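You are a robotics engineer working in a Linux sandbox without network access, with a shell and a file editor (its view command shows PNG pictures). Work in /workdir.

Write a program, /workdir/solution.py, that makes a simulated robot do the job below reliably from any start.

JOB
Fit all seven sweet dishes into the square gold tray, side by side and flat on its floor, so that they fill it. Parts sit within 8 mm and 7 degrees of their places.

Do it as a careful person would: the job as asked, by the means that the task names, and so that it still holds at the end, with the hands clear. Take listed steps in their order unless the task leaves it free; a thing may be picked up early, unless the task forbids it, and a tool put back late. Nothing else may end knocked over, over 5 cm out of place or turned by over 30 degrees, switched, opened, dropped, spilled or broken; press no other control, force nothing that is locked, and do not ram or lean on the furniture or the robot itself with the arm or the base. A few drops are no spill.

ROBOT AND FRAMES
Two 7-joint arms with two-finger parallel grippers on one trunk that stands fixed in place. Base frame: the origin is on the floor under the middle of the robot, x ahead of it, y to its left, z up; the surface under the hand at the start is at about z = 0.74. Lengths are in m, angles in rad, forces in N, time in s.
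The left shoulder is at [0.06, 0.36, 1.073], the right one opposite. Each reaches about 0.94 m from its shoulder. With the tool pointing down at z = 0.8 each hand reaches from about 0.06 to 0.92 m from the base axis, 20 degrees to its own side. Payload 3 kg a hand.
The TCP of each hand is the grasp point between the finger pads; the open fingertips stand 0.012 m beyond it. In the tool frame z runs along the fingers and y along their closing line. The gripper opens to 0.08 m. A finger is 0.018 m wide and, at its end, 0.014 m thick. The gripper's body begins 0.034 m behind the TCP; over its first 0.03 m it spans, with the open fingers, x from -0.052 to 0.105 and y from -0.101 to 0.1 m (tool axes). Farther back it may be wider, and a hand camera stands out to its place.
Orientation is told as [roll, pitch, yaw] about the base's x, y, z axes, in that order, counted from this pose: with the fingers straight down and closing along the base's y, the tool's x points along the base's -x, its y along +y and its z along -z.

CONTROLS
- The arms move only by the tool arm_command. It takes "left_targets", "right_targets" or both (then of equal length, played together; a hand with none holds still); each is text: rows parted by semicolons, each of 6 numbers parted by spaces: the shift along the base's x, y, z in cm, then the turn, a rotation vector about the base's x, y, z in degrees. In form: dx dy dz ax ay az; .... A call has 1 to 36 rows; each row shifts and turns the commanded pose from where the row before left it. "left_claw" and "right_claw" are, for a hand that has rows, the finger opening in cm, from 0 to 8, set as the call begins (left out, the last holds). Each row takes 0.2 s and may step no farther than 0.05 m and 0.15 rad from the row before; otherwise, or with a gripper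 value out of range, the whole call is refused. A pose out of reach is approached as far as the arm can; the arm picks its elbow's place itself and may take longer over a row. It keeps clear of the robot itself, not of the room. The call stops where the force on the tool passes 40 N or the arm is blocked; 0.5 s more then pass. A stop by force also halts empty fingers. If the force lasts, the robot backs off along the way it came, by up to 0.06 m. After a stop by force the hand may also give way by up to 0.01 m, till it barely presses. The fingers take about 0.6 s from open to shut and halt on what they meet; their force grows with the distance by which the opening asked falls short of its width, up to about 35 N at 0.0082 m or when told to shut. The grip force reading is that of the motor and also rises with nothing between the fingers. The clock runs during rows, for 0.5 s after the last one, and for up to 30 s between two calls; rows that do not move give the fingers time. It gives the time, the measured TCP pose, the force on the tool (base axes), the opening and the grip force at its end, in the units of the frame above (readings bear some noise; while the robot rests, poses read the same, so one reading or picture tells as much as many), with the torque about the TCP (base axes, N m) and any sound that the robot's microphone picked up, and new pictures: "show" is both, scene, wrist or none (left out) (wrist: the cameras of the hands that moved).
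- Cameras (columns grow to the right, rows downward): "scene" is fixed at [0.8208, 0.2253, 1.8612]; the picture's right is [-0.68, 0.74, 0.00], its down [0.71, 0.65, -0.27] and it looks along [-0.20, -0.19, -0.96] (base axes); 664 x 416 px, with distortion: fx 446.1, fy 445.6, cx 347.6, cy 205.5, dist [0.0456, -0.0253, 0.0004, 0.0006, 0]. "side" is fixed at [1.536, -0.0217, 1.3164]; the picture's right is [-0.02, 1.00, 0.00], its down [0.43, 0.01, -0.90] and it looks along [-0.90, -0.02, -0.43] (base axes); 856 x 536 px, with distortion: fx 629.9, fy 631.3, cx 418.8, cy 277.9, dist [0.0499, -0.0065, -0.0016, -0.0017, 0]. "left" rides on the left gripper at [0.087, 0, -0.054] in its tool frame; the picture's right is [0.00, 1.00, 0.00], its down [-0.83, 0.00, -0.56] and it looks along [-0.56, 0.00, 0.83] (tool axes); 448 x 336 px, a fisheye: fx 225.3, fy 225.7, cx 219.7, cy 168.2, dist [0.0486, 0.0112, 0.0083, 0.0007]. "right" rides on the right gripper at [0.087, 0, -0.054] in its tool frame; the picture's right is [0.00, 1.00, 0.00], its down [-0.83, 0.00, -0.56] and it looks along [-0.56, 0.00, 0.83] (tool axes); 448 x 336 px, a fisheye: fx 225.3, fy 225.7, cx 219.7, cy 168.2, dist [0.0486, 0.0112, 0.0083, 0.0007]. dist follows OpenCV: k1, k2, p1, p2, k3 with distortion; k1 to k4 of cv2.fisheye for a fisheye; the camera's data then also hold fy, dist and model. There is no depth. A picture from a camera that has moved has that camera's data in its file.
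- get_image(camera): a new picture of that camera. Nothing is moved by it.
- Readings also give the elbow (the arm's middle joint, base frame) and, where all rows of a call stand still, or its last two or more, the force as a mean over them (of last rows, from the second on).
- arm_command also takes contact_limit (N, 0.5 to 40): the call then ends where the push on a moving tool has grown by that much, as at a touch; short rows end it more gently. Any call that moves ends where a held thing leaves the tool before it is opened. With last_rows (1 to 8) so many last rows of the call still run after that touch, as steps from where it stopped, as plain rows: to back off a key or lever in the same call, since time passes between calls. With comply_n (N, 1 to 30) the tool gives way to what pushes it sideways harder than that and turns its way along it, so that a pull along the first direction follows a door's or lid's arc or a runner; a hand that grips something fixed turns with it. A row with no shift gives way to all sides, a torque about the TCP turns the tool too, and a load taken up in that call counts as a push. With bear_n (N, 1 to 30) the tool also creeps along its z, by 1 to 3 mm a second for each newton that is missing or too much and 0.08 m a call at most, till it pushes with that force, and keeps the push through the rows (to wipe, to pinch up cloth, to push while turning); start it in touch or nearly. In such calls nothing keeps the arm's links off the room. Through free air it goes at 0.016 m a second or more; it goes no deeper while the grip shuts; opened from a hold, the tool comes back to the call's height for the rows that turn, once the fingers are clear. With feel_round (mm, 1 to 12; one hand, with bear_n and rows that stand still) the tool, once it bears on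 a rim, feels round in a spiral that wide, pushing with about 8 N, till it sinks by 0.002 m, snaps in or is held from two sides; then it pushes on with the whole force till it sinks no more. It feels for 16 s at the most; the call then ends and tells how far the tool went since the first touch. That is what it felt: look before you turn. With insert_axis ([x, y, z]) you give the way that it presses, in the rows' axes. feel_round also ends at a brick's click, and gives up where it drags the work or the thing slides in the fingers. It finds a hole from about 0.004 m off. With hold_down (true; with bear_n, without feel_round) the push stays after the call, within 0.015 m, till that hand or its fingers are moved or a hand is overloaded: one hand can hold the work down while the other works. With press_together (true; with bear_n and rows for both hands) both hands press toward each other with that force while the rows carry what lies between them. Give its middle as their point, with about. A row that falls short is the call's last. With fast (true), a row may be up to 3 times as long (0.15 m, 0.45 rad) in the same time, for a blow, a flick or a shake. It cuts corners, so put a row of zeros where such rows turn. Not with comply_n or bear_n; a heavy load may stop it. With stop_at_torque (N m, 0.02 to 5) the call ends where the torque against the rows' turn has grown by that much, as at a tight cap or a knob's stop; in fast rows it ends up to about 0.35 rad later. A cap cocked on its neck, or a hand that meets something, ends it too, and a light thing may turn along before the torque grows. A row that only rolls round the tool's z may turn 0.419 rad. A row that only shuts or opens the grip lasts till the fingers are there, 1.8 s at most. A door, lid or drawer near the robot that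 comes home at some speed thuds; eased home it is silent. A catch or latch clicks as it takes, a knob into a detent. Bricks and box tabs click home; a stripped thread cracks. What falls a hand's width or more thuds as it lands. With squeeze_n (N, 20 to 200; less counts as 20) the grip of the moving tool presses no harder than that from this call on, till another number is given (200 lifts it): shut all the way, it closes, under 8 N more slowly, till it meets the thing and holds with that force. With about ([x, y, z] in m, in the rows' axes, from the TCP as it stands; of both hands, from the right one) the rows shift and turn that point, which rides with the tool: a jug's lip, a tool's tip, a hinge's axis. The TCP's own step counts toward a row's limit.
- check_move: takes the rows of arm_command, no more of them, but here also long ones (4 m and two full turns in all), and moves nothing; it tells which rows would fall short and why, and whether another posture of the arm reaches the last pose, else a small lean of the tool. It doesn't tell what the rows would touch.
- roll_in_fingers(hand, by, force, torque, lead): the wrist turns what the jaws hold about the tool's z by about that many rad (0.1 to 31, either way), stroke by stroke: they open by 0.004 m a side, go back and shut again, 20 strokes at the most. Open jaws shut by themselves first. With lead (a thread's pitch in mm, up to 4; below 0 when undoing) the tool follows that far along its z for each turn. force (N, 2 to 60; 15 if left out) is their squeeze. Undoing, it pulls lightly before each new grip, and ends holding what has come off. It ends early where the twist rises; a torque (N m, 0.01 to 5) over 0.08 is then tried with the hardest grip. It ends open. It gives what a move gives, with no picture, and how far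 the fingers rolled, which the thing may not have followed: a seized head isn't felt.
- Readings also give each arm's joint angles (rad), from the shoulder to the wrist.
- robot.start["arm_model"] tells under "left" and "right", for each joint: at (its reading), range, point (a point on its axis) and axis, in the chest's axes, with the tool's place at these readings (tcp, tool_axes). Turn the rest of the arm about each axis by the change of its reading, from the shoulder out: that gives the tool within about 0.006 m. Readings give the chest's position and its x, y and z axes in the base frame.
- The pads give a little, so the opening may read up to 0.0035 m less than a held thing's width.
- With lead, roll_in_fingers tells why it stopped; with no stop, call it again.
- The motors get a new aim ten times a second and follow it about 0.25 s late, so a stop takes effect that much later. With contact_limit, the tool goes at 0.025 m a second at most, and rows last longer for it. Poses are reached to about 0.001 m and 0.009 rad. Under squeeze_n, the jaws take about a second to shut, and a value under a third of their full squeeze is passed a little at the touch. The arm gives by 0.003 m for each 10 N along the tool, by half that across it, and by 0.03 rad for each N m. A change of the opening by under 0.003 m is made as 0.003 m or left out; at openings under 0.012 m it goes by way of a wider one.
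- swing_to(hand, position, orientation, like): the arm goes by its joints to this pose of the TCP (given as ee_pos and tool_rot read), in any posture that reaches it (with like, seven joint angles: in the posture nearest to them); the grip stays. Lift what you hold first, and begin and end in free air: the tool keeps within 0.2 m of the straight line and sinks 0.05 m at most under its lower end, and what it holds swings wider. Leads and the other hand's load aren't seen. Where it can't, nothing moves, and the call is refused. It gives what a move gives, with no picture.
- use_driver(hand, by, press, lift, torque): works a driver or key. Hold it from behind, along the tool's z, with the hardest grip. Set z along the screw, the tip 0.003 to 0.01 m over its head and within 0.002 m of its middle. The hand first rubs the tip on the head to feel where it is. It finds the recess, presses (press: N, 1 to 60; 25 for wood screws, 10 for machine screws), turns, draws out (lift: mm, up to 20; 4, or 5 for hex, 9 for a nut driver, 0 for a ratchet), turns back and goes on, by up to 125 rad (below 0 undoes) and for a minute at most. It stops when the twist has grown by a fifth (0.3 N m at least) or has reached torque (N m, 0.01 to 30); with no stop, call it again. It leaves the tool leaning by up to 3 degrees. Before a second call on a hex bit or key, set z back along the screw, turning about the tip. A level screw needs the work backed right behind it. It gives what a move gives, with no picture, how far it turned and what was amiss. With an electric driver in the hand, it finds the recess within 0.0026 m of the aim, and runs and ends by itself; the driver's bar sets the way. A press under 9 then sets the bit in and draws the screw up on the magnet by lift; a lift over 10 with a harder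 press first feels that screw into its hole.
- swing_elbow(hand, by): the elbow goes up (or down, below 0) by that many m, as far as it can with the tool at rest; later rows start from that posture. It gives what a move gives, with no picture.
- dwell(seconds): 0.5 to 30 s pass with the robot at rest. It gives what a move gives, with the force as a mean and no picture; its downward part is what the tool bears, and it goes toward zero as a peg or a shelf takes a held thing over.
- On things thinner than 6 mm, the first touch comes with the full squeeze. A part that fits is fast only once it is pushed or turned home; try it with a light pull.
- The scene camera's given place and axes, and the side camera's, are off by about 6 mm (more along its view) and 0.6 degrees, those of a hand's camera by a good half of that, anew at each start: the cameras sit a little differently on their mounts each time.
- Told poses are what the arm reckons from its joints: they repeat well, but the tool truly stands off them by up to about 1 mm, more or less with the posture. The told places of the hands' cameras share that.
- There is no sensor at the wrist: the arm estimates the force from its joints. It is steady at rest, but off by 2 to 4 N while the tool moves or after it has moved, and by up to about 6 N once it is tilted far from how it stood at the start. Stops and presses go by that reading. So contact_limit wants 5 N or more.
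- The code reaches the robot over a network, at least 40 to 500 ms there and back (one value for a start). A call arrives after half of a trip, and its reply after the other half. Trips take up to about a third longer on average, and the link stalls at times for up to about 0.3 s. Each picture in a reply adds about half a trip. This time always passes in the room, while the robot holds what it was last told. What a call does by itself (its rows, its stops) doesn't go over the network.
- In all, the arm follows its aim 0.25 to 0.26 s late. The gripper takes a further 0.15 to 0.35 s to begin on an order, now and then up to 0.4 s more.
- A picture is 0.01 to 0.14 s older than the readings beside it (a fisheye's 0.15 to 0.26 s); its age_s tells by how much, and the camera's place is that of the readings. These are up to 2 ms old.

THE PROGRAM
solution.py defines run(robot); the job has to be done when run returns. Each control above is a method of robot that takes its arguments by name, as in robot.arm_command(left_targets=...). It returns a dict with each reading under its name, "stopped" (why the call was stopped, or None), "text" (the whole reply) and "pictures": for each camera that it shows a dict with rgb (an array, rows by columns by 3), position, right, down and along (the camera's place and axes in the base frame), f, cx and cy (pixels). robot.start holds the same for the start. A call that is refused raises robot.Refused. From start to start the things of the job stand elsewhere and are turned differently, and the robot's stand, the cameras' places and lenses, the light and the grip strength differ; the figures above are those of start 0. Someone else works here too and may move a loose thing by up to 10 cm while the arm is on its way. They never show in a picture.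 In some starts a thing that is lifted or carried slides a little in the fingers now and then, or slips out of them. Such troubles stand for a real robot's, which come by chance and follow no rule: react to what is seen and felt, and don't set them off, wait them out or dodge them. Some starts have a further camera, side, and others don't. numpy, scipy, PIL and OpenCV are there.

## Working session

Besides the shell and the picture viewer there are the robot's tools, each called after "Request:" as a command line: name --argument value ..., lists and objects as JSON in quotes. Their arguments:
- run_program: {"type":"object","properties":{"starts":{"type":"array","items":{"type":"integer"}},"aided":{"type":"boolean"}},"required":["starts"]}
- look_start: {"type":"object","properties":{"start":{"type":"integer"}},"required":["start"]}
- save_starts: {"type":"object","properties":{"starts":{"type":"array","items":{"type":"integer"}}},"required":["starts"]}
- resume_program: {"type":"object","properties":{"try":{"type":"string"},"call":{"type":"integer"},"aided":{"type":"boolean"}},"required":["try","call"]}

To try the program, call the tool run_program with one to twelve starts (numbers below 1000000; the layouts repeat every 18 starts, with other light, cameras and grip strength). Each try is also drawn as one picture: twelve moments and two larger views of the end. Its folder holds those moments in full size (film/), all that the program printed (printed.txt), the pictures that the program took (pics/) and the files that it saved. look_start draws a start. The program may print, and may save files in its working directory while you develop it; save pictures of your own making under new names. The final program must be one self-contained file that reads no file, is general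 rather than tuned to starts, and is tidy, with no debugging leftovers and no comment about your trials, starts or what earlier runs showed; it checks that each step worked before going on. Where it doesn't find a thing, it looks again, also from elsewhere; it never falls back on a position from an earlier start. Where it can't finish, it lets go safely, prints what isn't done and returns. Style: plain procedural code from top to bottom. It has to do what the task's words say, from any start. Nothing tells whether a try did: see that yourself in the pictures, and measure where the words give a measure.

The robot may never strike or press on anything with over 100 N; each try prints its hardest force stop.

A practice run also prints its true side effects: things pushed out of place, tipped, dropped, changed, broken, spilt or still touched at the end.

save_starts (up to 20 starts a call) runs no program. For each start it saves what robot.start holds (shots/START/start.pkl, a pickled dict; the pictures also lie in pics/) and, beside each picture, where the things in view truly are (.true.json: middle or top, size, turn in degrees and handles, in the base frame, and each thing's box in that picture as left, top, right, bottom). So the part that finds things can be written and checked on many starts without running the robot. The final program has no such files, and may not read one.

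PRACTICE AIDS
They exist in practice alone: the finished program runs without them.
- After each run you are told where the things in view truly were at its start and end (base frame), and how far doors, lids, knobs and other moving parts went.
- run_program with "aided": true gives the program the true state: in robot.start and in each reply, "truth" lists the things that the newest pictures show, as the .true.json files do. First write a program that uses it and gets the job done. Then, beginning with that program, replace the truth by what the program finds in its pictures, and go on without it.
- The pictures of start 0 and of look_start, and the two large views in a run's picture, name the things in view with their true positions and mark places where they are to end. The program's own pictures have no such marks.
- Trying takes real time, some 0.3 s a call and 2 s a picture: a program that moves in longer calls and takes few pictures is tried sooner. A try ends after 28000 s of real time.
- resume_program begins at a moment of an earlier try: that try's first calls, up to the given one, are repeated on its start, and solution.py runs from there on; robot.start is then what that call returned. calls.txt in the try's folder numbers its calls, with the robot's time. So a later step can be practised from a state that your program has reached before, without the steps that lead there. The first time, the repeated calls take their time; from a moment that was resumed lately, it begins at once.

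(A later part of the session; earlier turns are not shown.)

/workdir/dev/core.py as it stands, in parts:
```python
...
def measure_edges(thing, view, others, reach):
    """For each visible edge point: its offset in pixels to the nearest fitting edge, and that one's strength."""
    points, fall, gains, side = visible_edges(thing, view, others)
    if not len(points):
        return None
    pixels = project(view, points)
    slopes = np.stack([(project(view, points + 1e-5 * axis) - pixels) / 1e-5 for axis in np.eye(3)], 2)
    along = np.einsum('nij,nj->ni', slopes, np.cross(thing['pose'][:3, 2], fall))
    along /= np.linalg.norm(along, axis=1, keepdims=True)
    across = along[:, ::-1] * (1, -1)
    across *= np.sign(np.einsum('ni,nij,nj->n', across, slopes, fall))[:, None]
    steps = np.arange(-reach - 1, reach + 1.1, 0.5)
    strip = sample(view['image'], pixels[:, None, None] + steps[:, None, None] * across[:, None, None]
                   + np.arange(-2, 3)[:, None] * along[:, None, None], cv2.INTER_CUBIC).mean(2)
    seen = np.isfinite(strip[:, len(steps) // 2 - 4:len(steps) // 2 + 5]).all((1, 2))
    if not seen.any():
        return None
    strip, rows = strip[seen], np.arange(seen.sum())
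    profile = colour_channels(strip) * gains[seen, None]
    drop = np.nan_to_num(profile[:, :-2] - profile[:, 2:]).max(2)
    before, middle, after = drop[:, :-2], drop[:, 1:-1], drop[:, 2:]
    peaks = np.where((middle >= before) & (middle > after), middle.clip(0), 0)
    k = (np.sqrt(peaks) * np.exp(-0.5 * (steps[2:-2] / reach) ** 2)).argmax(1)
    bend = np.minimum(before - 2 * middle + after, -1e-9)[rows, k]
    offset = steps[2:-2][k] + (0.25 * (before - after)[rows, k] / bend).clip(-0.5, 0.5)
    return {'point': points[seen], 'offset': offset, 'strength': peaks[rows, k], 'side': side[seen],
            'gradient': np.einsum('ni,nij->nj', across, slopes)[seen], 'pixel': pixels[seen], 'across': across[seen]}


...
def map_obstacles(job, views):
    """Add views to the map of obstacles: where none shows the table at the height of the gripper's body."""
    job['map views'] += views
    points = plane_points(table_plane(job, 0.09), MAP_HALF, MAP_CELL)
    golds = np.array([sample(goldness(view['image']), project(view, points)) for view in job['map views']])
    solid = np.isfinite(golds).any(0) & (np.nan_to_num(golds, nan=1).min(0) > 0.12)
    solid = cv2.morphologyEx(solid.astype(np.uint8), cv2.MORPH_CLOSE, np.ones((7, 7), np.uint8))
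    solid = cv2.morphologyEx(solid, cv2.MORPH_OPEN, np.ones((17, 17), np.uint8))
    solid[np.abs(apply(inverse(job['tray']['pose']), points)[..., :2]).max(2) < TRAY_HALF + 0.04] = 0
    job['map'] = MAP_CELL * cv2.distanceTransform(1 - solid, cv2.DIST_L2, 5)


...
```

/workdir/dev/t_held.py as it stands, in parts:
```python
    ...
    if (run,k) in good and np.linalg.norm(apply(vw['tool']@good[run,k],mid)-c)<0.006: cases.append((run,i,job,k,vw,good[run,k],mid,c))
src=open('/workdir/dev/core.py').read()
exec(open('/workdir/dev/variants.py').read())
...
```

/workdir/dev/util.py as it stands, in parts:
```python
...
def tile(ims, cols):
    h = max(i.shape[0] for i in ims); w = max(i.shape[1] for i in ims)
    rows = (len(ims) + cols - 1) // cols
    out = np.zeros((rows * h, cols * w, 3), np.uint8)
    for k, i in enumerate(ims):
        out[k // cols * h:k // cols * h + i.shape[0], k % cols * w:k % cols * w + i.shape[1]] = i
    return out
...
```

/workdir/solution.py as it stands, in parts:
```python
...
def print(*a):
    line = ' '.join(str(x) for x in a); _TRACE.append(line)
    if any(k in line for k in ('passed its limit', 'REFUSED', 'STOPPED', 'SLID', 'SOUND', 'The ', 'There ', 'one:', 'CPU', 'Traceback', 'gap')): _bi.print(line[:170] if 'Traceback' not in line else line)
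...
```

Request:
run_program --starts '[48,5,34,38,27,47]' --aided true

```text
start 48: the program ran to its end; ended at 458 s after 246 calls; force stops 0; side effects: none; picture: runs/026_start48/film.png
truly, at the start (base frame, m): gold sweet tray middle [0.639, 0.046, 0.751], turned -174.0 degrees; large teal dish middle [0.656, 0.256, 0.767], turned 2.0 degrees; large teal dish middle [0.641, -0.174, 0.767], turned -2.0 degrees; cream dish middle [0.59, -0.362, 0.767], turned 73.0 degrees; slanted blue dish middle [0.874, -0.168, 0.767], turned -131.0 degrees; small pink dish middle [0.799, 0.372, 0.767], turned 102.0 degrees; square yellow dish middle [0.537, 0.52, 0.767], turned -41.0 degrees; small pink dish middle [0.544, 0.361, 0.767], turned -3.0 degrees
truly, at the end (base frame, m): gold sweet tray middle [0.639, 0.046, 0.751], turned -174.0 degrees; large teal dish middle [0.633, 0.103, 0.775], turned -174.0 degrees; large teal dish middle [0.582, 0.042, 0.775], turned -84.0 degrees; cream dish middle [0.731, -0.026, 0.775], turned -129.0 degrees; slanted blue dish middle [0.62, -0.04, 0.775], turned 6.0 degrees; small pink dish middle [0.717, 0.111, 0.775], turned 96.0 degrees; square yellow dish middle [0.694, 0.052, 0.775], turned -129.0 degrees; small pink dish middle [0.642, 0.018, 0.775], turned 6.0 degrees
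map_obstacles 0.1s gap front [22, 22, 22, 26, 26, 26, 26, 26]
The large dish slipped out of the fingers.
Done: all seven dishes lie flat in the tray, side by side.
CPU 31 s elbow (-0.3699, 269.4)

start 5: the program ran to its end; ended at 390 s after 214 calls; force stops 0; side effects: none; picture: runs/026_start5/film.png
truly, at the start (base frame, m): gold sweet tray middle [0.516, 0.107, 0.751], turned 11.0 degrees; large teal dish middle [0.654, 0.329, 0.767], turned -9.0 degrees; large teal dish middle [0.677, -0.128, 0.767], turned 173.0 degrees; cream dish middle [0.461, -0.301, 0.767], turned -111.0 degrees; slanted blue dish middle [0.638, -0.238, 0.767], turned 2.0 degrees; small pink dish middle [0.739, 0.487, 0.767], turned 73.0 degrees; square yellow dish middle [0.579, 0.55, 0.767], turned 90.0 degrees; small pink dish middle [0.465, 0.495, 0.767], turned 55.0 degrees
truly, at the end (base frame, m): gold sweet tray middle [0.516, 0.107, 0.751], turned 11.0 degrees; large teal dish middle [0.505, 0.163, 0.775], turned -169.0 degrees; large teal dish middle [0.459, 0.097, 0.775], turned -79.0 degrees; cream dish middle [0.612, 0.041, 0.775], turned -124.0 degrees; slanted blue dish middle [0.504, 0.019, 0.775], turned 11.0 degrees; small pink dish middle [0.589, 0.178, 0.775], turned 100.0 degrees; square yellow dish middle [0.569, 0.117, 0.775], turned -34.0 degrees; small pink dish middle [0.521, 0.078, 0.775], turned 11.0 degrees
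map_obstacles 0.1s gap front [18, 22, 21, 18, 22, 18, 22, 22]
    grip medium 1.00 n 84 starts 1 d [-0.4  0.3 -1.5] [-0.3  0.3  0. ] SLID
Done: all seven dishes lie flat in the tray, side by side.
CPU 28 s elbow (-0.3512, 26.1)

start 34: the program ran to its end; ended at 434 s after 229 calls; force stops 0; side effects: none; picture: runs/026_start34/film.png
truly, at the start (base frame, m): gold sweet tray middle [0.638, 0.044, 0.751], turned 99.0 degrees; large teal dish middle [0.623, 0.264, 0.767], turned 0.0 degrees; large teal dish middle [0.546, -0.205, 0.767], turned 154.0 degrees; cream dish middle [0.529, -0.434, 0.767], turned 178.0 degrees; slanted blue dish middle [0.769, -0.291, 0.767], turned -52.0 degrees; small pink dish middle [0.731, 0.438, 0.767], turned -125.0 degrees; square yellow dish middle [0.621, 0.479, 0.767], turned -170.0 degrees; small pink dish middle [0.372, 0.386, 0.767], turned -142.0 degrees
truly, at the end (base frame, m): gold sweet tray middle [0.638, 0.044, 0.751], turned 99.0 degrees; large teal dish middle [0.629, 0.1, 0.775], turned -171.0 degrees; large teal dish middle [0.581, 0.035, 0.775], turned -81.0 degrees; cream dish middle [0.732, -0.025, 0.775], turned -126.0 degrees; slanted blue dish middle [0.623, -0.044, 0.775], turned 9.0 degrees; small pink dish middle [0.712, 0.112, 0.775], turned 99.0 degrees; square yellow dish middle [0.692, 0.053, 0.775], turned 54.0 degrees; small pink dish middle [0.642, 0.014, 0.775], turned 9.0 degrees
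map_obstacles 0.1s gap front [14, 18, 18, 18, 18, 18, 22, 21]
    grip medium 0.98 n 136 starts 1 d [-0.2  0.2 -1.7] [-0.3 -0.1 -0.2] SLID
The small dish slipped out of the fingers.
Done: all seven dishes lie flat in the tray, side by side.
CPU 29 s elbow (-0.3781, 183.8)

start 38: the program ran to its end; ended at 360 s after 206 calls; force stops 0; side effects: none; picture: runs/026_start38/film.png
truly, at the start (base frame, m): gold sweet tray middle [0.62, 0.112, 0.751], turned -89.0 degrees; large teal dish middle [0.593, 0.314, 0.767], turned -3.0 degrees; large teal dish middle [0.619, -0.117, 0.767], turned -179.0 degrees; cream dish middle [0.475, -0.27, 0.767], turned -93.0 degrees; slanted blue dish middle [0.799, -0.283, 0.767], turned -71.0 degrees; small pink dish middle [0.87, 0.313, 0.767], turned 106.0 degrees; square yellow dish middle [0.685, 0.538, 0.767], turned -28.0 degrees; small pink dish middle [0.504, 0.503, 0.767], turned -58.0 degrees; sweet set carton middle [0.9, 0.52, 0.79], turned -87.0 degrees
truly, at the end (base frame, m): gold sweet tray middle [0.62, 0.112, 0.751], turned -89.0 degrees; large teal dish middle [0.563, 0.112, 0.775], turned -89.0 degrees; large teal dish middle [0.62, 0.17, 0.775], turned -179.0 degrees; cream dish middle [0.704, 0.03, 0.775], turned -134.0 degrees; slanted blue dish middle [0.594, 0.028, 0.775], turned 0.0 degrees; small pink dish middle [0.704, 0.168, 0.775], turned 91.0 degrees; square yellow dish middle [0.675, 0.112, 0.775], turned -44.0 degrees; small pink dish middle [0.618, 0.082, 0.775], turned 1.0 degrees
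map_obstacles 0.1s gap front [14, 18, 18, 18, 19, 18, 22, 22]
map_obstacles 0.1s gap front [2, 6, 4, -2, 2, -2, 2, -2]
Done: all seven dishes lie flat in the tray, side by side.
CPU 25 s elbow (-0.3521, 24.3)

start 27: the program ran to its end; ended at 326 s after 198 calls; force stops 0; side effects: none; picture: runs/026_start27/film.png
truly, at the start (base frame, m): gold sweet tray middle [0.536, 0.054, 0.751], turned 82.0 degrees; large teal dish middle [0.638, 0.305, 0.767], turned -2.0 degrees; large teal dish middle [0.504, -0.192, 0.767], turned -157.0 degrees; cream dish middle [0.569, -0.377, 0.767], turned 132.0 degrees; slanted blue dish middle [0.772, -0.401, 0.767], turned 178.0 degrees; small pink dish middle [0.747, 0.45, 0.767], turned -9.0 degrees; square yellow dish middle [0.612, 0.452, 0.767], turned 32.0 degrees; small pink dish middle [0.414, 0.466, 0.767], turned 47.0 degrees; sweet set carton middle [0.9, 0.47, 0.79], turned -87.0 degrees
truly, at the end (base frame, m): gold sweet tray middle [0.536, 0.054, 0.751], turned 82.0 degrees; large teal dish middle [0.544, 0.111, 0.775], turned 172.0 degrees; large teal dish middle [0.48, 0.062, 0.775], turned -98.0 degrees; cream dish middle [0.607, -0.039, 0.775], turned -143.0 degrees; slanted blue dish middle [0.497, -0.025, 0.775], turned -8.0 degrees; small pink dish middle [0.532, 0.025, 0.775], turned -7.0 degrees; square yellow dish middle [0.591, 0.047, 0.775], turned 37.0 degrees; small pink dish middle [0.629, 0.099, 0.775], turned 82.0 degrees
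map_obstacles 0.1s gap front [30, 30, 18, 18, 18, 18, 22, 22]
Done: all seven dishes lie flat in the tray, side by side.
CPU 25 s elbow (-0.3559, 155.8)

start 47: the program ran to its end; ended at 317 s after 199 calls; force stops 0; side effects: none; picture: runs/026_start47/film.png
truly, at the start (base frame, m): gold sweet tray middle [0.653, -0.014, 0.751], turned -85.0 degrees; large teal dish middle [0.627, 0.206, 0.767], turned 9.0 degrees; large teal dish middle [0.704, -0.231, 0.767], turned 5.0 degrees; cream dish middle [0.514, -0.398, 0.767], turned 168.0 degrees; slanted blue dish middle [0.716, -0.403, 0.767], turned 40.0 degrees; small pink dish middle [0.855, 0.199, 0.767], turned 76.0 degrees; square yellow dish middle [0.744, 0.429, 0.767], turned 151.0 degrees; small pink dish middle [0.601, 0.343, 0.767], turned 8.0 degrees
truly, at the end (base frame, m): gold sweet tray middle [0.653, -0.014, 0.751], turned -85.0 degrees; large teal dish middle [0.649, 0.043, 0.775], turned -176.0 degrees; large teal dish middle [0.596, -0.018, 0.775], turned -86.0 degrees; cream dish middle [0.742, -0.091, 0.775], turned -131.0 degrees; slanted blue dish middle [0.631, -0.1, 0.775], turned 4.0 degrees; small pink dish middle [0.654, -0.043, 0.775], turned 5.0 degrees; square yellow dish middle [0.708, -0.009, 0.775], turned 140.0 degrees; small pink dish middle [0.733, 0.048, 0.775], turned 95.0 degrees
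map_obstacles 0.1s gap front [30, 26, 22, 26, 26, 26, 26, 26]
Done: all seven dishes lie flat in the tray, side by side.
CPU 26 s elbow (-0.3681, 157.1)
```

```bash
cd /workdir; python - <<'EOF'
s=open('dev/core.py').read()
s=s.replace("job['map views']","job['views']")
open('dev/core.py','w').write(s)
s=s.replace(", 'pixel': pixels[seen], 'across': across[seen]}","}")
open('solution.py','w').write(s)
EOF
sed -i "s/map views/views/" dev/t_o6.py; cp solution.py dev/core_v8.py
awk 'length>120{print FILENAME": "FNR}' solution.py; grep -n "truth\|open(\|pickle\|imwrite\|'pixel'" solution.py; python - <<'EOF'
import ast,re
src=open('/workdir/solution.py').read(); t=ast.parse(src)
names=[n.name for n in t.body if isinstance(n,ast.FunctionDef)]+[x.id for n in t.body if isinstance(n,ast.Assign) for tg in n.targets for x in ast.walk(tg) if isinstance(x,ast.Name)]
print('unused:',[n for n in names if len(re.findall(r'\b'+n+r'\b',src))<2])
for f in t.body:
    if isinstance(f,ast.FunctionDef):
        used={x.id for x in ast.walk(f) if isinstance(x,ast.Name) and isinstance(x.ctx,ast.Load)}
        un=[a.arg for a in f.args.args if a.arg not in used]+[x.id for x in ast.walk(f) if isinstance(x,ast.Name) and isinstance(x.ctx,ast.Store) and x.id not in used and x.id!='_']
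        if un: print(f.name,un)
EOF
sed -n 786,842p solution.py; cat dev/measure.py; head -3 dev/ends_020.txt
```

```text
unused: []
            dishes.append({**dish, 'lost': False, 'seated': False, 'stuck': False, 'tries': 0, 'failed': []})
    return dishes


def overview(job, things):
    """A view from the scene camera, whose place is corrected by how these things show in it."""
    for hand in HANDS:
        park(job, hand)
    view, group = look(job, 'scene'), [dict(thing) for thing in things]
    fit(job, group, [view], MOUNT_PLAY, WIDE, group, view['pose'])
    view['pose'] = things[0]['pose'] @ inverse(group[0]['pose']) @ view['pose']
    return view


def map_obstacles(job, views):
    """Add views to the map of obstacles: where none shows the table at the height of the gripper's body."""
    job['views'] += views
    points = plane_points(table_plane(job, 0.09), MAP_HALF, MAP_CELL)
    golds = np.array([sample(goldness(view['image']), project(view, points)) for view in job['views']])
    solid = np.isfinite(golds).any(0) & (np.nan_to_num(golds, nan=1).min(0) > 0.12)
    solid = cv2.morphologyEx(solid.astype(np.uint8), cv2.MORPH_CLOSE, np.ones((7, 7), np.uint8))
    solid = cv2.morphologyEx(solid, cv2.MORPH_OPEN, np.ones((17, 17), np.uint8))
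    solid[np.abs(apply(inverse(job['tray']['pose']), points)[..., :2]).max(2) < TRAY_HALF + 0.04] = 0
    job['map'] = MAP_CELL * cv2.distanceTransform(1 - solid, cv2.DIST_L2, 5)


def room_round(job, points):
    """The least distance, seen from above, between any of these points and an obstacle."""
    columns, rows = ((points[:, :2] - table_plane(job, 0)[:2, 3] + MAP_HALF) / MAP_CELL).round().astype(int).T
    return job['map'][rows.clip(0, len(job['map']) - 1), columns.clip(0, len(job['map'][0]) - 1)].min()


def survey(job, yaw):
    """Find the tray, the seven dishes and what stands in the way; tells whether all were found."""
    job.update(table=TABLE_Z, mount={hand: np.zeros(6) for hand in HANDS}, dishes=[])
    views = sweep(job, yaw)
    tray = find_outlines(views, ['tray'], table_plane(job, TRAY_HEIGHT), TABLE_HALF, 1)[0]
    if tray['likeness'] < 0.4:
        return False
    job['tray'] = tray = {**tray, 'lost': False}
    job['middle'] = np.clip(tray['pose'][1, 3], -0.1, 0.12)
    views += circle_tray(job)
    play = np.array([0.01, 0.01, 0.001, FIXED, FIXED, 0.1])
    fit(job, [tray], near_views(tray, views), play, (14, 14) + WIDE, [], calibrate=True)
    job['table'] = tray['pose'][2, 3]
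    views = [aim_view(job, view) for view in views]
    job['dishes'] = find_dishes(job, views)
    things = [tray] + job['dishes']
    fit(job, things, views, play * (1, 1, 0.2, 1, 1, 1), NARROW, things, calibrate=True)
    job['table'] = tray['pose'][2, 3]
    job['views'] = views
    map_obstacles(job, [overview(job, things)])
    feet = np.vstack([footprint(thing['kind'], thing['pose']) for thing in things])
    job['area'] = feet.min(0), feet.max(0)
    return len(job['dishes']) == len(SLOTS) and support(tray, near_views(tray, views), things)[0] > 0.75


import sys; sys.path.insert(0,'/workdir/dev')
import numpy as np, itertools
from core import *
# rows: start | tray x y yaw | large, large, medium, slanted, then small/square/small in the order told (x y yaw each)
def check(line):
    v=[float(x) for x in line.replace('|',' ').split()]
    start,tray,rest=int(v[0]),v[1:4],np.reshape(v[4:],(-1,3))
    kinds=['large','large','medium','slanted','small','square','small']
    T=flat_pose(tray[0],tray[1],0,np.radians(tray[2])); best=None
    for mirror,q in itertools.product((1,-1),range(4)):
        errs=[]
        for kind,(x,y,yaw) in zip(kinds,rest):
            c=[]
            for k,sx,sy,syaw in SLOTS:
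                if k!=kind: continue
                P=T@flat_pose(0,0,0,q*np.pi/2)@flat_pose(mirror*sx*UNIT,sy*UNIT,0,mirror*np.radians(syaw))
                f=FOOT[kind]; mid=(f.min(0)+f.max(0))/2
                p=apply(P,np.array([*mid,0]))
                c.append((1000*np.hypot(p[0]-x,p[1]-y),abs(np.degrees(wrap(np.radians(yaw)-yaw_of(P),2*np.pi/SYMMETRY[kind])))))
            errs.append(min(c))
        errs=np.array(errs)
        if best is None or errs[:,0].sum()<best[:,0].sum(): best=errs
    print(start,'mm',np.round(best[:,0],1),'deg',np.round(best[:,1]))
    return best
if __name__=='__main__':
    a=np.vstack([check(l) for l in sys.stdin if l.strip()]); print('max',a.max(0),'median',np.median(a,0))
201 | .539 .05 176 | .482 .054 -94 .534 -.007 -3 .628 .126 -49 .62 .016 86 .568 .048 87 .542 .106 -139 .488 .138 176
202 | .606 -.074 -90 | .606 -.016 180 .548 -.074 -90 .688 -.158 -135 .578 -.158 179 .604 -.104 0 .661 -.075 135 .69 -.018 90
203 | .516 .107 11 | .504 .163 -169 .459 .095 -79 .613 .041 -124 .505 .019 11 .588 .179 101 .57 .119 -34 .522 .079 11
```

Request:
run_program --starts '[301,302,303,304,305,306,307,308,309,310,311,312]'

```text
start 301: the program ran to its end; ended at 377 s after 210 calls; force stops 0; side effects: none; picture: runs/027_start301/film.png
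truly, at the start (base frame, m): gold sweet tray middle [0.666, -0.023, 0.751], turned -90.0 degrees; large teal dish middle [0.52, 0.18, 0.767], turned -9.0 degrees; large teal dish middle [0.541, -0.281, 0.767], turned 172.0 degrees; cream dish middle [0.637, -0.45, 0.767], turned -139.0 degrees; slanted blue dish middle [0.843, -0.246, 0.767], turned -100.0 degrees; small pink dish middle [0.75, 0.239, 0.767], turned 74.0 degrees; square yellow dish middle [0.69, 0.416, 0.767], turned -92.0 degrees; small pink dish middle [0.52, 0.352, 0.767], turned 114.0 degrees
truly, at the end (base frame, m): gold sweet tray middle [0.666, -0.023, 0.751], turned -90.0 degrees; large teal dish middle [0.666, 0.035, 0.775], turned 180.0 degrees; large teal dish middle [0.608, -0.023, 0.775], turned -90.0 degrees; cream dish middle [0.748, -0.106, 0.775], turned -135.0 degrees; slanted blue dish middle [0.637, -0.106, 0.775], turned 0.0 degrees; small pink dish middle [0.664, -0.052, 0.775], turned 0.0 degrees; square yellow dish middle [0.72, -0.023, 0.775], turned 135.0 degrees; small pink dish middle [0.75, 0.032, 0.775], turned 90.0 degrees
The large dish is no longer seen where it was.
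Done: all seven dishes lie flat in the tray, side by side.

start 302: the program ran to its end; ended at 369 s after 199 calls; force stops 0; side effects: none; picture: runs/027_start302/film.png
truly, at the start (base frame, m): gold sweet tray middle [0.658, -0.002, 0.751], turned -83.0 degrees; large teal dish middle [0.667, 0.228, 0.767], turned 0.0 degrees; large teal dish middle [0.673, -0.209, 0.767], turned 179.0 degrees; cream dish middle [0.359, -0.28, 0.767], turned 113.0 degrees; slanted blue dish middle [0.802, -0.366, 0.767], turned -150.0 degrees; small pink dish middle [0.756, 0.351, 0.767], turned 52.0 degrees; square yellow dish middle [0.507, 0.423, 0.767], turned 167.0 degrees; small pink dish middle [0.447, 0.159, 0.767], turned -37.0 degrees
truly, at the end (base frame, m): gold sweet tray middle [0.658, -0.002, 0.751], turned -83.0 degrees; large teal dish middle [0.715, 0.005, 0.775], turned 97.0 degrees; large teal dish middle [0.666, -0.058, 0.775], turned 8.0 degrees; cream dish middle [0.566, 0.07, 0.775], turned 52.0 degrees; slanted blue dish middle [0.676, 0.085, 0.775], turned -172.0 degrees; small pink dish middle [0.581, -0.07, 0.775], turned -83.0 degrees; square yellow dish middle [0.602, -0.01, 0.775], turned 53.0 degrees; small pink dish middle [0.653, 0.026, 0.775], turned -172.0 degrees
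Done: all seven dishes lie flat in the tray, side by side.

start 303: the program ran to its end; ended at 314 s after 200 calls; force stops 0; side effects: none; picture: runs/027_start303/film.png
truly, at the start (base frame, m): gold sweet tray middle [0.653, -0.002, 0.751], turned 94.0 degrees; large teal dish middle [0.684, 0.221, 0.767], turned 16.0 degrees; large teal dish middle [0.644, -0.203, 0.767], turned 178.0 degrees; cream dish middle [0.408, -0.33, 0.767], turned 87.0 degrees; slanted blue dish middle [0.687, -0.376, 0.767], turned 71.0 degrees; small pink dish middle [0.619, 0.399, 0.767], turned -13.0 degrees; square yellow dish middle [0.47, 0.457, 0.767], turned -175.0 degrees; small pink dish middle [0.328, 0.291, 0.767], turned -149.0 degrees
truly, at the end (base frame, m): gold sweet tray middle [0.653, -0.002, 0.751], turned 94.0 degrees; large teal dish middle [0.649, 0.054, 0.775], turned -176.0 degrees; large teal dish middle [0.596, -0.005, 0.775], turned -86.0 degrees; cream dish middle [0.742, -0.08, 0.775], turned -131.0 degrees; slanted blue dish middle [0.631, -0.088, 0.775], turned -177.0 degrees; small pink dish middle [0.654, -0.031, 0.775], turned 4.0 degrees; square yellow dish middle [0.709, 0.001, 0.775], turned 49.0 degrees; small pink dish middle [0.734, 0.059, 0.775], turned 94.0 degrees
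Done: all seven dishes lie flat in the tray, side by side.

start 304: the program ran to its end; ended at 307 s after 197 calls; force stops 0; side effects: none; picture: runs/027_start304/film.png
truly, at the start (base frame, m): gold sweet tray middle [0.638, 0.044, 0.751], turned 99.0 degrees; large teal dish middle [0.623, 0.264, 0.767], turned 0.0 degrees; large teal dish middle [0.546, -0.205, 0.767], turned 154.0 degrees; cream dish middle [0.529, -0.434, 0.767], turned 178.0 degrees; slanted blue dish middle [0.769, -0.291, 0.767], turned -52.0 degrees; small pink dish middle [0.731, 0.438, 0.767], turned -125.0 degrees; square yellow dish middle [0.621, 0.479, 0.767], turned -170.0 degrees; small pink dish middle [0.372, 0.386, 0.767], turned -142.0 degrees; sweet set carton middle [0.9, 0.47, 0.79], turned -87.0 degrees
truly, at the end (base frame, m): gold sweet tray middle [0.638, 0.044, 0.751], turned 99.0 degrees; large teal dish middle [0.63, 0.101, 0.775], turned -171.0 degrees; large teal dish middle [0.58, 0.037, 0.775], turned -81.0 degrees; cream dish middle [0.731, -0.025, 0.775], turned -127.0 degrees; slanted blue dish middle [0.622, -0.043, 0.775], turned 9.0 degrees; small pink dish middle [0.713, 0.111, 0.775], turned 99.0 degrees; square yellow dish middle [0.691, 0.052, 0.775], turned 54.0 degrees; small pink dish middle [0.641, 0.014, 0.775], turned 9.0 degrees
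Done: all seven dishes lie flat in the tray, side by side.

start 305: the program ran to its end; ended at 359 s after 209 calls; force stops 0; side effects: none; picture: runs/027_start305/film.png
truly, at the start (base frame, m): gold sweet tray middle [0.633, 0.101, 0.751], turned -82.0 degrees; large teal dish middle [0.691, 0.307, 0.767], turned -2.0 degrees; large teal dish middle [0.596, -0.133, 0.767], turned 171.0 degrees; cream dish middle [0.631, -0.349, 0.767], turned 74.0 degrees; slanted blue dish middle [0.862, -0.148, 0.767], turned -7.0 degrees; small pink dish middle [0.798, 0.458, 0.767], turned -1.0 degrees; square yellow dish middle [0.625, 0.508, 0.767], turned 142.0 degrees; small pink dish middle [0.487, 0.443, 0.767], turned 130.0 degrees
truly, at the end (base frame, m): gold sweet tray middle [0.633, 0.101, 0.751], turned -82.0 degrees; large teal dish middle [0.625, 0.157, 0.775], turned -172.0 degrees; large teal dish middle [0.577, 0.092, 0.775], turned -81.0 degrees; cream dish middle [0.728, 0.03, 0.775], turned -127.0 degrees; slanted blue dish middle [0.62, 0.014, 0.775], turned 8.0 degrees; small pink dish middle [0.638, 0.072, 0.775], turned 9.0 degrees; square yellow dish middle [0.689, 0.109, 0.775], turned 143.0 degrees; small pink dish middle [0.71, 0.169, 0.775], turned 98.0 degrees
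The square dish is no longer seen where it was.
Done: all seven dishes lie flat in the tray, side by side.

start 306: the program ran to its end; ended at 415 s after 225 calls; force stops 0; side effects: none; picture: runs/027_start306/film.png
truly, at the start (base frame, m): gold sweet tray middle [0.653, 0.024, 0.751], turned -90.0 degrees; large teal dish middle [0.667, 0.222, 0.767], turned 2.0 degrees; large teal dish middle [0.64, -0.223, 0.767], turned 173.0 degrees; cream dish middle [0.571, -0.433, 0.767], turned -20.0 degrees; slanted blue dish middle [0.762, -0.448, 0.767], turned 92.0 degrees; small pink dish middle [0.829, 0.23, 0.767], turned 71.0 degrees; square yellow dish middle [0.692, 0.431, 0.767], turned -62.0 degrees; small pink dish middle [0.483, 0.234, 0.767], turned -177.0 degrees; sweet set carton middle [1.0, 0.42, 0.79], turned -87.0 degrees
truly, at the end (base frame, m): gold sweet tray middle [0.653, 0.024, 0.751], turned -90.0 degrees; large teal dish middle [0.652, 0.082, 0.775], turned 180.0 degrees; large teal dish middle [0.595, 0.024, 0.775], turned -90.0 degrees; cream dish middle [0.736, -0.059, 0.775], turned -135.0 degrees; slanted blue dish middle [0.624, -0.06, 0.775], turned 180.0 degrees; small pink dish middle [0.652, -0.006, 0.775], turned 0.0 degrees; square yellow dish middle [0.707, 0.024, 0.775], turned -45.0 degrees; small pink dish middle [0.737, 0.08, 0.775], turned 90.0 degrees
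The medium dish is no longer seen where it was.
The medium dish slipped out of the fingers.
Done: all seven dishes lie flat in the tray, side by side.

start 307: the program ran to its end; ended at 293 s after 197 calls; force stops 0; side effects: none; picture: runs/027_start307/film.png
truly, at the start (base frame, m): gold sweet tray middle [0.596, 0.002, 0.751], turned 94.0 degrees; large teal dish middle [0.542, 0.205, 0.767], turned 2.0 degrees; large teal dish middle [0.541, -0.227, 0.767], turned 2.0 degrees; cream dish middle [0.577, -0.404, 0.767], turned 142.0 degrees; slanted blue dish middle [0.832, -0.296, 0.767], turned -18.0 degrees; small pink dish middle [0.737, 0.268, 0.767], turned 60.0 degrees; square yellow dish middle [0.623, 0.463, 0.767], turned 145.0 degrees; small pink dish middle [0.552, 0.337, 0.767], turned 40.0 degrees; sweet set carton middle [0.9, 0.42, 0.79], turned -87.0 degrees
truly, at the end (base frame, m): gold sweet tray middle [0.596, 0.002, 0.751], turned 94.0 degrees; large teal dish middle [0.592, 0.06, 0.775], turned -177.0 degrees; large teal dish middle [0.538, -0.001, 0.775], turned -86.0 degrees; cream dish middle [0.684, -0.076, 0.775], turned -131.0 degrees; slanted blue dish middle [0.573, -0.084, 0.775], turned 3.0 degrees; small pink dish middle [0.597, -0.027, 0.775], turned 4.0 degrees; square yellow dish middle [0.651, 0.006, 0.775], turned 49.0 degrees; small pink dish middle [0.678, 0.063, 0.775], turned 94.0 degrees
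Done: all seven dishes lie flat in the tray, side by side.

start 308: the program ran to its end; ended at 308 s after 197 calls; force stops 0; side effects: none; picture: runs/027_start308/film.png
truly, at the start (base frame, m): gold sweet tray middle [0.62, 0.112, 0.751], turned -89.0 degrees; large teal dish middle [0.593, 0.314, 0.767], turned -3.0 degrees; large teal dish middle [0.619, -0.117, 0.767], turned -179.0 degrees; cream dish middle [0.475, -0.27, 0.767], turned -93.0 degrees; slanted blue dish middle [0.799, -0.283, 0.767], turned -71.0 degrees; small pink dish middle [0.87, 0.313, 0.767], turned 106.0 degrees; square yellow dish middle [0.685, 0.538, 0.767], turned -28.0 degrees; small pink dish middle [0.504, 0.503, 0.767], turned -58.0 degrees
truly, at the end (base frame, m): gold sweet tray middle [0.62, 0.112, 0.751], turned -89.0 degrees; large teal dish middle [0.563, 0.111, 0.775], turned -89.0 degrees; large teal dish middle [0.618, 0.169, 0.775], turned -179.0 degrees; cream dish middle [0.704, 0.03, 0.775], turned -134.0 degrees; slanted blue dish middle [0.594, 0.027, 0.775], turned 1.0 degrees; small pink dish middle [0.62, 0.083, 0.775], turned 1.0 degrees; square yellow dish middle [0.676, 0.114, 0.775], turned -44.0 degrees; small pink dish middle [0.704, 0.17, 0.775], turned 91.0 degrees
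Done: all seven dishes lie flat in the tray, side by side.

start 309: the program ran to its end; ended at 405 s after 210 calls; force stops 0; side effects: none; picture: runs/027_start309/film.png
truly, at the start (base frame, m): gold sweet tray middle [0.539, 0.05, 0.751], turned 176.0 degrees; large teal dish middle [0.499, 0.268, 0.767], turned -6.0 degrees; large teal dish middle [0.611, -0.151, 0.767], turned -177.0 degrees; cream dish middle [0.344, -0.227, 0.767], turned -152.0 degrees; slanted blue dish middle [0.6, -0.402, 0.767], turned -16.0 degrees; small pink dish middle [0.74, 0.378, 0.767], turned 165.0 degrees; square yellow dish middle [0.585, 0.483, 0.767], turned 0.0 degrees; small pink dish middle [0.469, 0.444, 0.767], turned 126.0 degrees
truly, at the end (base frame, m): gold sweet tray middle [0.539, 0.05, 0.751], turned 176.0 degrees; large teal dish middle [0.482, 0.053, 0.775], turned -94.0 degrees; large teal dish middle [0.536, -0.007, 0.775], turned -4.0 degrees; cream dish middle [0.628, 0.126, 0.775], turned -49.0 degrees; slanted blue dish middle [0.621, 0.017, 0.775], turned 86.0 degrees; small pink dish middle [0.569, 0.048, 0.775], turned 86.0 degrees; square yellow dish middle [0.542, 0.106, 0.775], turned -139.0 degrees; small pink dish middle [0.488, 0.139, 0.775], turned 176.0 degrees
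The slanted dish is no longer seen where it was.
Done: all seven dishes lie flat in the tray, side by side.

start 310: the program ran to its end; ended at 333 s after 199 calls; force stops 0; side effects: none; picture: runs/027_start310/film.png
truly, at the start (base frame, m): gold sweet tray middle [0.606, -0.074, 0.751], turned -90.0 degrees; large teal dish middle [0.557, 0.131, 0.767], turned 4.0 degrees; large teal dish middle [0.586, -0.274, 0.767], turned -179.0 degrees; cream dish middle [0.471, -0.429, 0.767], turned 64.0 degrees; slanted blue dish middle [0.855, -0.305, 0.767], turned 70.0 degrees; small pink dish middle [0.714, 0.258, 0.767], turned 82.0 degrees; square yellow dish middle [0.723, 0.4, 0.767], turned -102.0 degrees; small pink dish middle [0.54, 0.335, 0.767], turned 134.0 degrees
truly, at the end (base frame, m): gold sweet tray middle [0.606, -0.074, 0.751], turned -90.0 degrees; large teal dish middle [0.607, -0.017, 0.775], turned 179.0 degrees; large teal dish middle [0.548, -0.074, 0.775], turned -90.0 degrees; cream dish middle [0.689, -0.158, 0.775], turned -135.0 degrees; slanted blue dish middle [0.579, -0.158, 0.775], turned 179.0 degrees; small pink dish middle [0.605, -0.104, 0.775], turned 0.0 degrees; square yellow dish middle [0.661, -0.076, 0.775], turned -136.0 degrees; small pink dish middle [0.692, -0.021, 0.775], turned 89.0 degrees
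Done: all seven dishes lie flat in the tray, side by side.

start 311: the program ran to its end; ended at 366 s after 212 calls; force stops 0; side effects: none; picture: runs/027_start311/film.png
truly, at the start (base frame, m): gold sweet tray middle [0.517, 0.107, 0.751], turned 11.0 degrees; large teal dish middle [0.655, 0.328, 0.767], turned -9.0 degrees; large teal dish middle [0.677, -0.128, 0.767], turned 173.0 degrees; cream dish middle [0.461, -0.301, 0.767], turned -111.0 degrees; slanted blue dish middle [0.638, -0.239, 0.767], turned 2.0 degrees; small pink dish middle [0.739, 0.487, 0.767], turned 73.0 degrees; square yellow dish middle [0.579, 0.55, 0.767], turned 90.0 degrees; small pink dish middle [0.465, 0.495, 0.767], turned 55.0 degrees
truly, at the end (base frame, m): gold sweet tray middle [0.517, 0.107, 0.751], turned 11.0 degrees; large teal dish middle [0.506, 0.164, 0.775], turned -169.0 degrees; large teal dish middle [0.461, 0.097, 0.775], turned -78.0 degrees; cream dish middle [0.614, 0.042, 0.775], turned -124.0 degrees; slanted blue dish middle [0.505, 0.019, 0.775], turned 11.0 degrees; small pink dish middle [0.589, 0.178, 0.775], turned 101.0 degrees; square yellow dish middle [0.571, 0.117, 0.775], turned -34.0 degrees; small pink dish middle [0.521, 0.078, 0.775], turned 11.0 degrees
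The large dish slipped out of the fingers.
Done: all seven dishes lie flat in the tray, side by side.

start 312: the program ran to its end; ended at 440 s after 230 calls; force stops 0; side effects: none; picture: runs/027_start312/film.png
truly, at the start (base frame, m): gold sweet tray middle [0.627, 0.114, 0.751], turned -1.0 degrees; large teal dish middle [0.562, 0.345, 0.767], turned 6.0 degrees; large teal dish middle [0.536, -0.099, 0.767], turned 165.0 degrees; cream dish middle [0.458, -0.308, 0.767], turned 139.0 degrees; slanted blue dish middle [0.697, -0.302, 0.767], turned -73.0 degrees; small pink dish middle [0.715, 0.365, 0.767], turned 55.0 degrees; square yellow dish middle [0.703, 0.552, 0.767], turned 28.0 degrees; small pink dish middle [0.531, 0.572, 0.767], turned 116.0 degrees
truly, at the end (base frame, m): gold sweet tray middle [0.627, 0.114, 0.751], turned -1.0 degrees; large teal dish middle [0.685, 0.113, 0.775], turned 89.0 degrees; large teal dish middle [0.628, 0.17, 0.775], turned 179.0 degrees; cream dish middle [0.543, 0.031, 0.775], turned 134.0 degrees; slanted blue dish middle [0.544, 0.142, 0.775], turned 89.0 degrees; small pink dish middle [0.683, 0.028, 0.775], turned -1.0 degrees; square yellow dish middle [0.626, 0.058, 0.775], turned -46.0 degrees; small pink dish middle [0.598, 0.113, 0.775], turned -91.0 degrees
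The square dish slipped out of the fingers.
The square dish slipped out of the fingers.
Done: all seven dishes lie flat in the tray, side by side.
```

```bash
cd /workdir; cat > dev/ends_027.txt <<'EOF'
301 | .666 -.023 -90 | .666 .035 180 .608 -.023 -90 .748 -.106 -135 .637 -.106 0 .664 -.052 0 .72 -.023 135 .75 .032 90
302 | .658 -.002 -83 | .715 .005 97 .666 -.058 8 .566 .07 52 .676 .085 -172 .581 -.07 -83 .602 -.01 53 .653 .026 -172
303 | .653 -.002 94 | .649 .054 -176 .596 -.005 -86 .742 -.08 -131 .631 -.088 -177 .654 -.031 4 .709 .001 49 .734 .059 94
304 | .638 .044 99 | .63 .101 -171 .58 .037 -81 .731 -.025 -127 .622 -.043 9 .713 .111 99 .691 .052 54 .641 .014 9
305 | .633 .101 -82 | .625 .157 -172 .577 .092 -81 .728 .03 -127 .62 .014 8 .638 .072 9 .689 .109 143 .71 .169 98
306 | .653 .024 -90 | .652 .082 180 .595 .024 -90 .736 -.059 -135 .624 -.06 180 .652 -.006 0 .707 .024 -45 .737 .08 90
307 | .596 .002 94 | .592 .06 -177 .538 -.001 -86 .684 -.076 -131 .573 -.084 3 .597 -.027 4 .651 .006 49 .678 .063 94
308 | .62 .112 -89 | .563 .111 -89 .618 .169 -179 .704 .03 -134 .594 .027 1 .62 .083 1 .676 .114 -44 .704 .17 91
309 | .539 .05 176 | .482 .053 -94 .536 -.007 -4 .628 .126 -49 .621 .017 86 .569 .048 86 .542 .106 -139 .488 .139 176
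310 | .606 -.074 -90 | .607 -.017 179 .548 -.074 -90 .689 -.158 -135 .579 -.158 179 .605 -.104 0 .661 -.076 -136 .692 -.021 89
311 | .517 .107 11 | .506 .164 -169 .461 .097 -78 .614 .042 -124 .505 .019 11 .589 .178 101 .571 .117 -34 .521 .078 11
312 | .627 .114 -1 | .685 .113 89 .628 .17 179 .543 .031 134 .544 .142 89 .683 .028 -1 .626 .058 -46 .598 .113 -91
EOF
python dev/measure.py < dev/ends_027.txt; ls runs/027_start312/film; python - <<'EOF'
import cv2,glob,numpy as np,sys
sys.path.insert(0,'/workdir/dev')
from util import tile
ims=[]
for s in range(301,313):
    f=sorted(glob.glob(f'/workdir/runs/027_start{s}/pics/*_left.png')+glob.glob(f'/workdir/runs/027_start{s}/pics/*_right.png'))[-2]
    im=cv2.imread(f); cv2.putText(im,str(s),(4,20),0,0.7,(255,255,255),2); ims.append(cv2.resize(im,(336,252)))
cv2.imwrite('/workdir/view/a.png',tile(ims,4))
EOF
```

```text
301 mm [1.9 1.9 1.3 1.6 2.  1.  0.4] deg [0. 0. 0. 0. 0. 0. 0.]
302 mm [1.3 1.2 1.3 1.9 3.3 1.9 1.6] deg [0. 1. 0. 1. 0. 1. 1.]
303 mm [0.1 1.4 2.8 1.8 1.1 1.4 1.5] deg [0. 0. 0. 1. 0. 0. 0.]
304 mm [1.8 3.1 1.2 2.1 1.1 1.5 2.3] deg [0. 0. 1. 0. 0. 0. 0.]
305 mm [0.5 1.3 3.1 3.1 1.2 1.6 2.7] deg [0. 1. 0. 0. 1. 0. 0.]
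306 mm [2.1 1.9 1.8 2.1 1.7 1.  1.1] deg [0. 0. 0. 0. 0. 0. 0.]
307 mm [2.  2.2 2.3 2.2 1.1 0.2 2.5] deg [1. 0. 0. 1. 0. 0. 0.]
308 mm [0.9 1.4 1.9 2.  0.6 1.4 2.1] deg [0. 0. 0. 0. 0. 0. 0.]
309 mm [1.4 1.4 1.8 1.6 1.5 1.4 2.6] deg [0. 0. 0. 0. 0. 0. 0.]
310 mm [1.3 1.9 2.6 1.6 1.7 2.  3.1] deg [1. 0. 0. 1. 0. 1. 1.]
311 mm [1.9 1.2 1.2 1.9 1.1 0.5 1.7] deg [0. 1. 0. 0. 0. 0. 0.]
312 mm [1.9 0.1 2.9 1.4 2.9 1.  1.6] deg [0. 0. 0. 0. 0. 0. 0.]
max [3.30122379 1.        ] median [1.60563779 0.        ]
00_0s.png
01_24s.png
02_50s.png
03_73s.png
04_101s.png
05_127s.png
06_148s.png
07_187s.png
08_237s.png
09_294s.png
10_367s.png
11_440s.png
```

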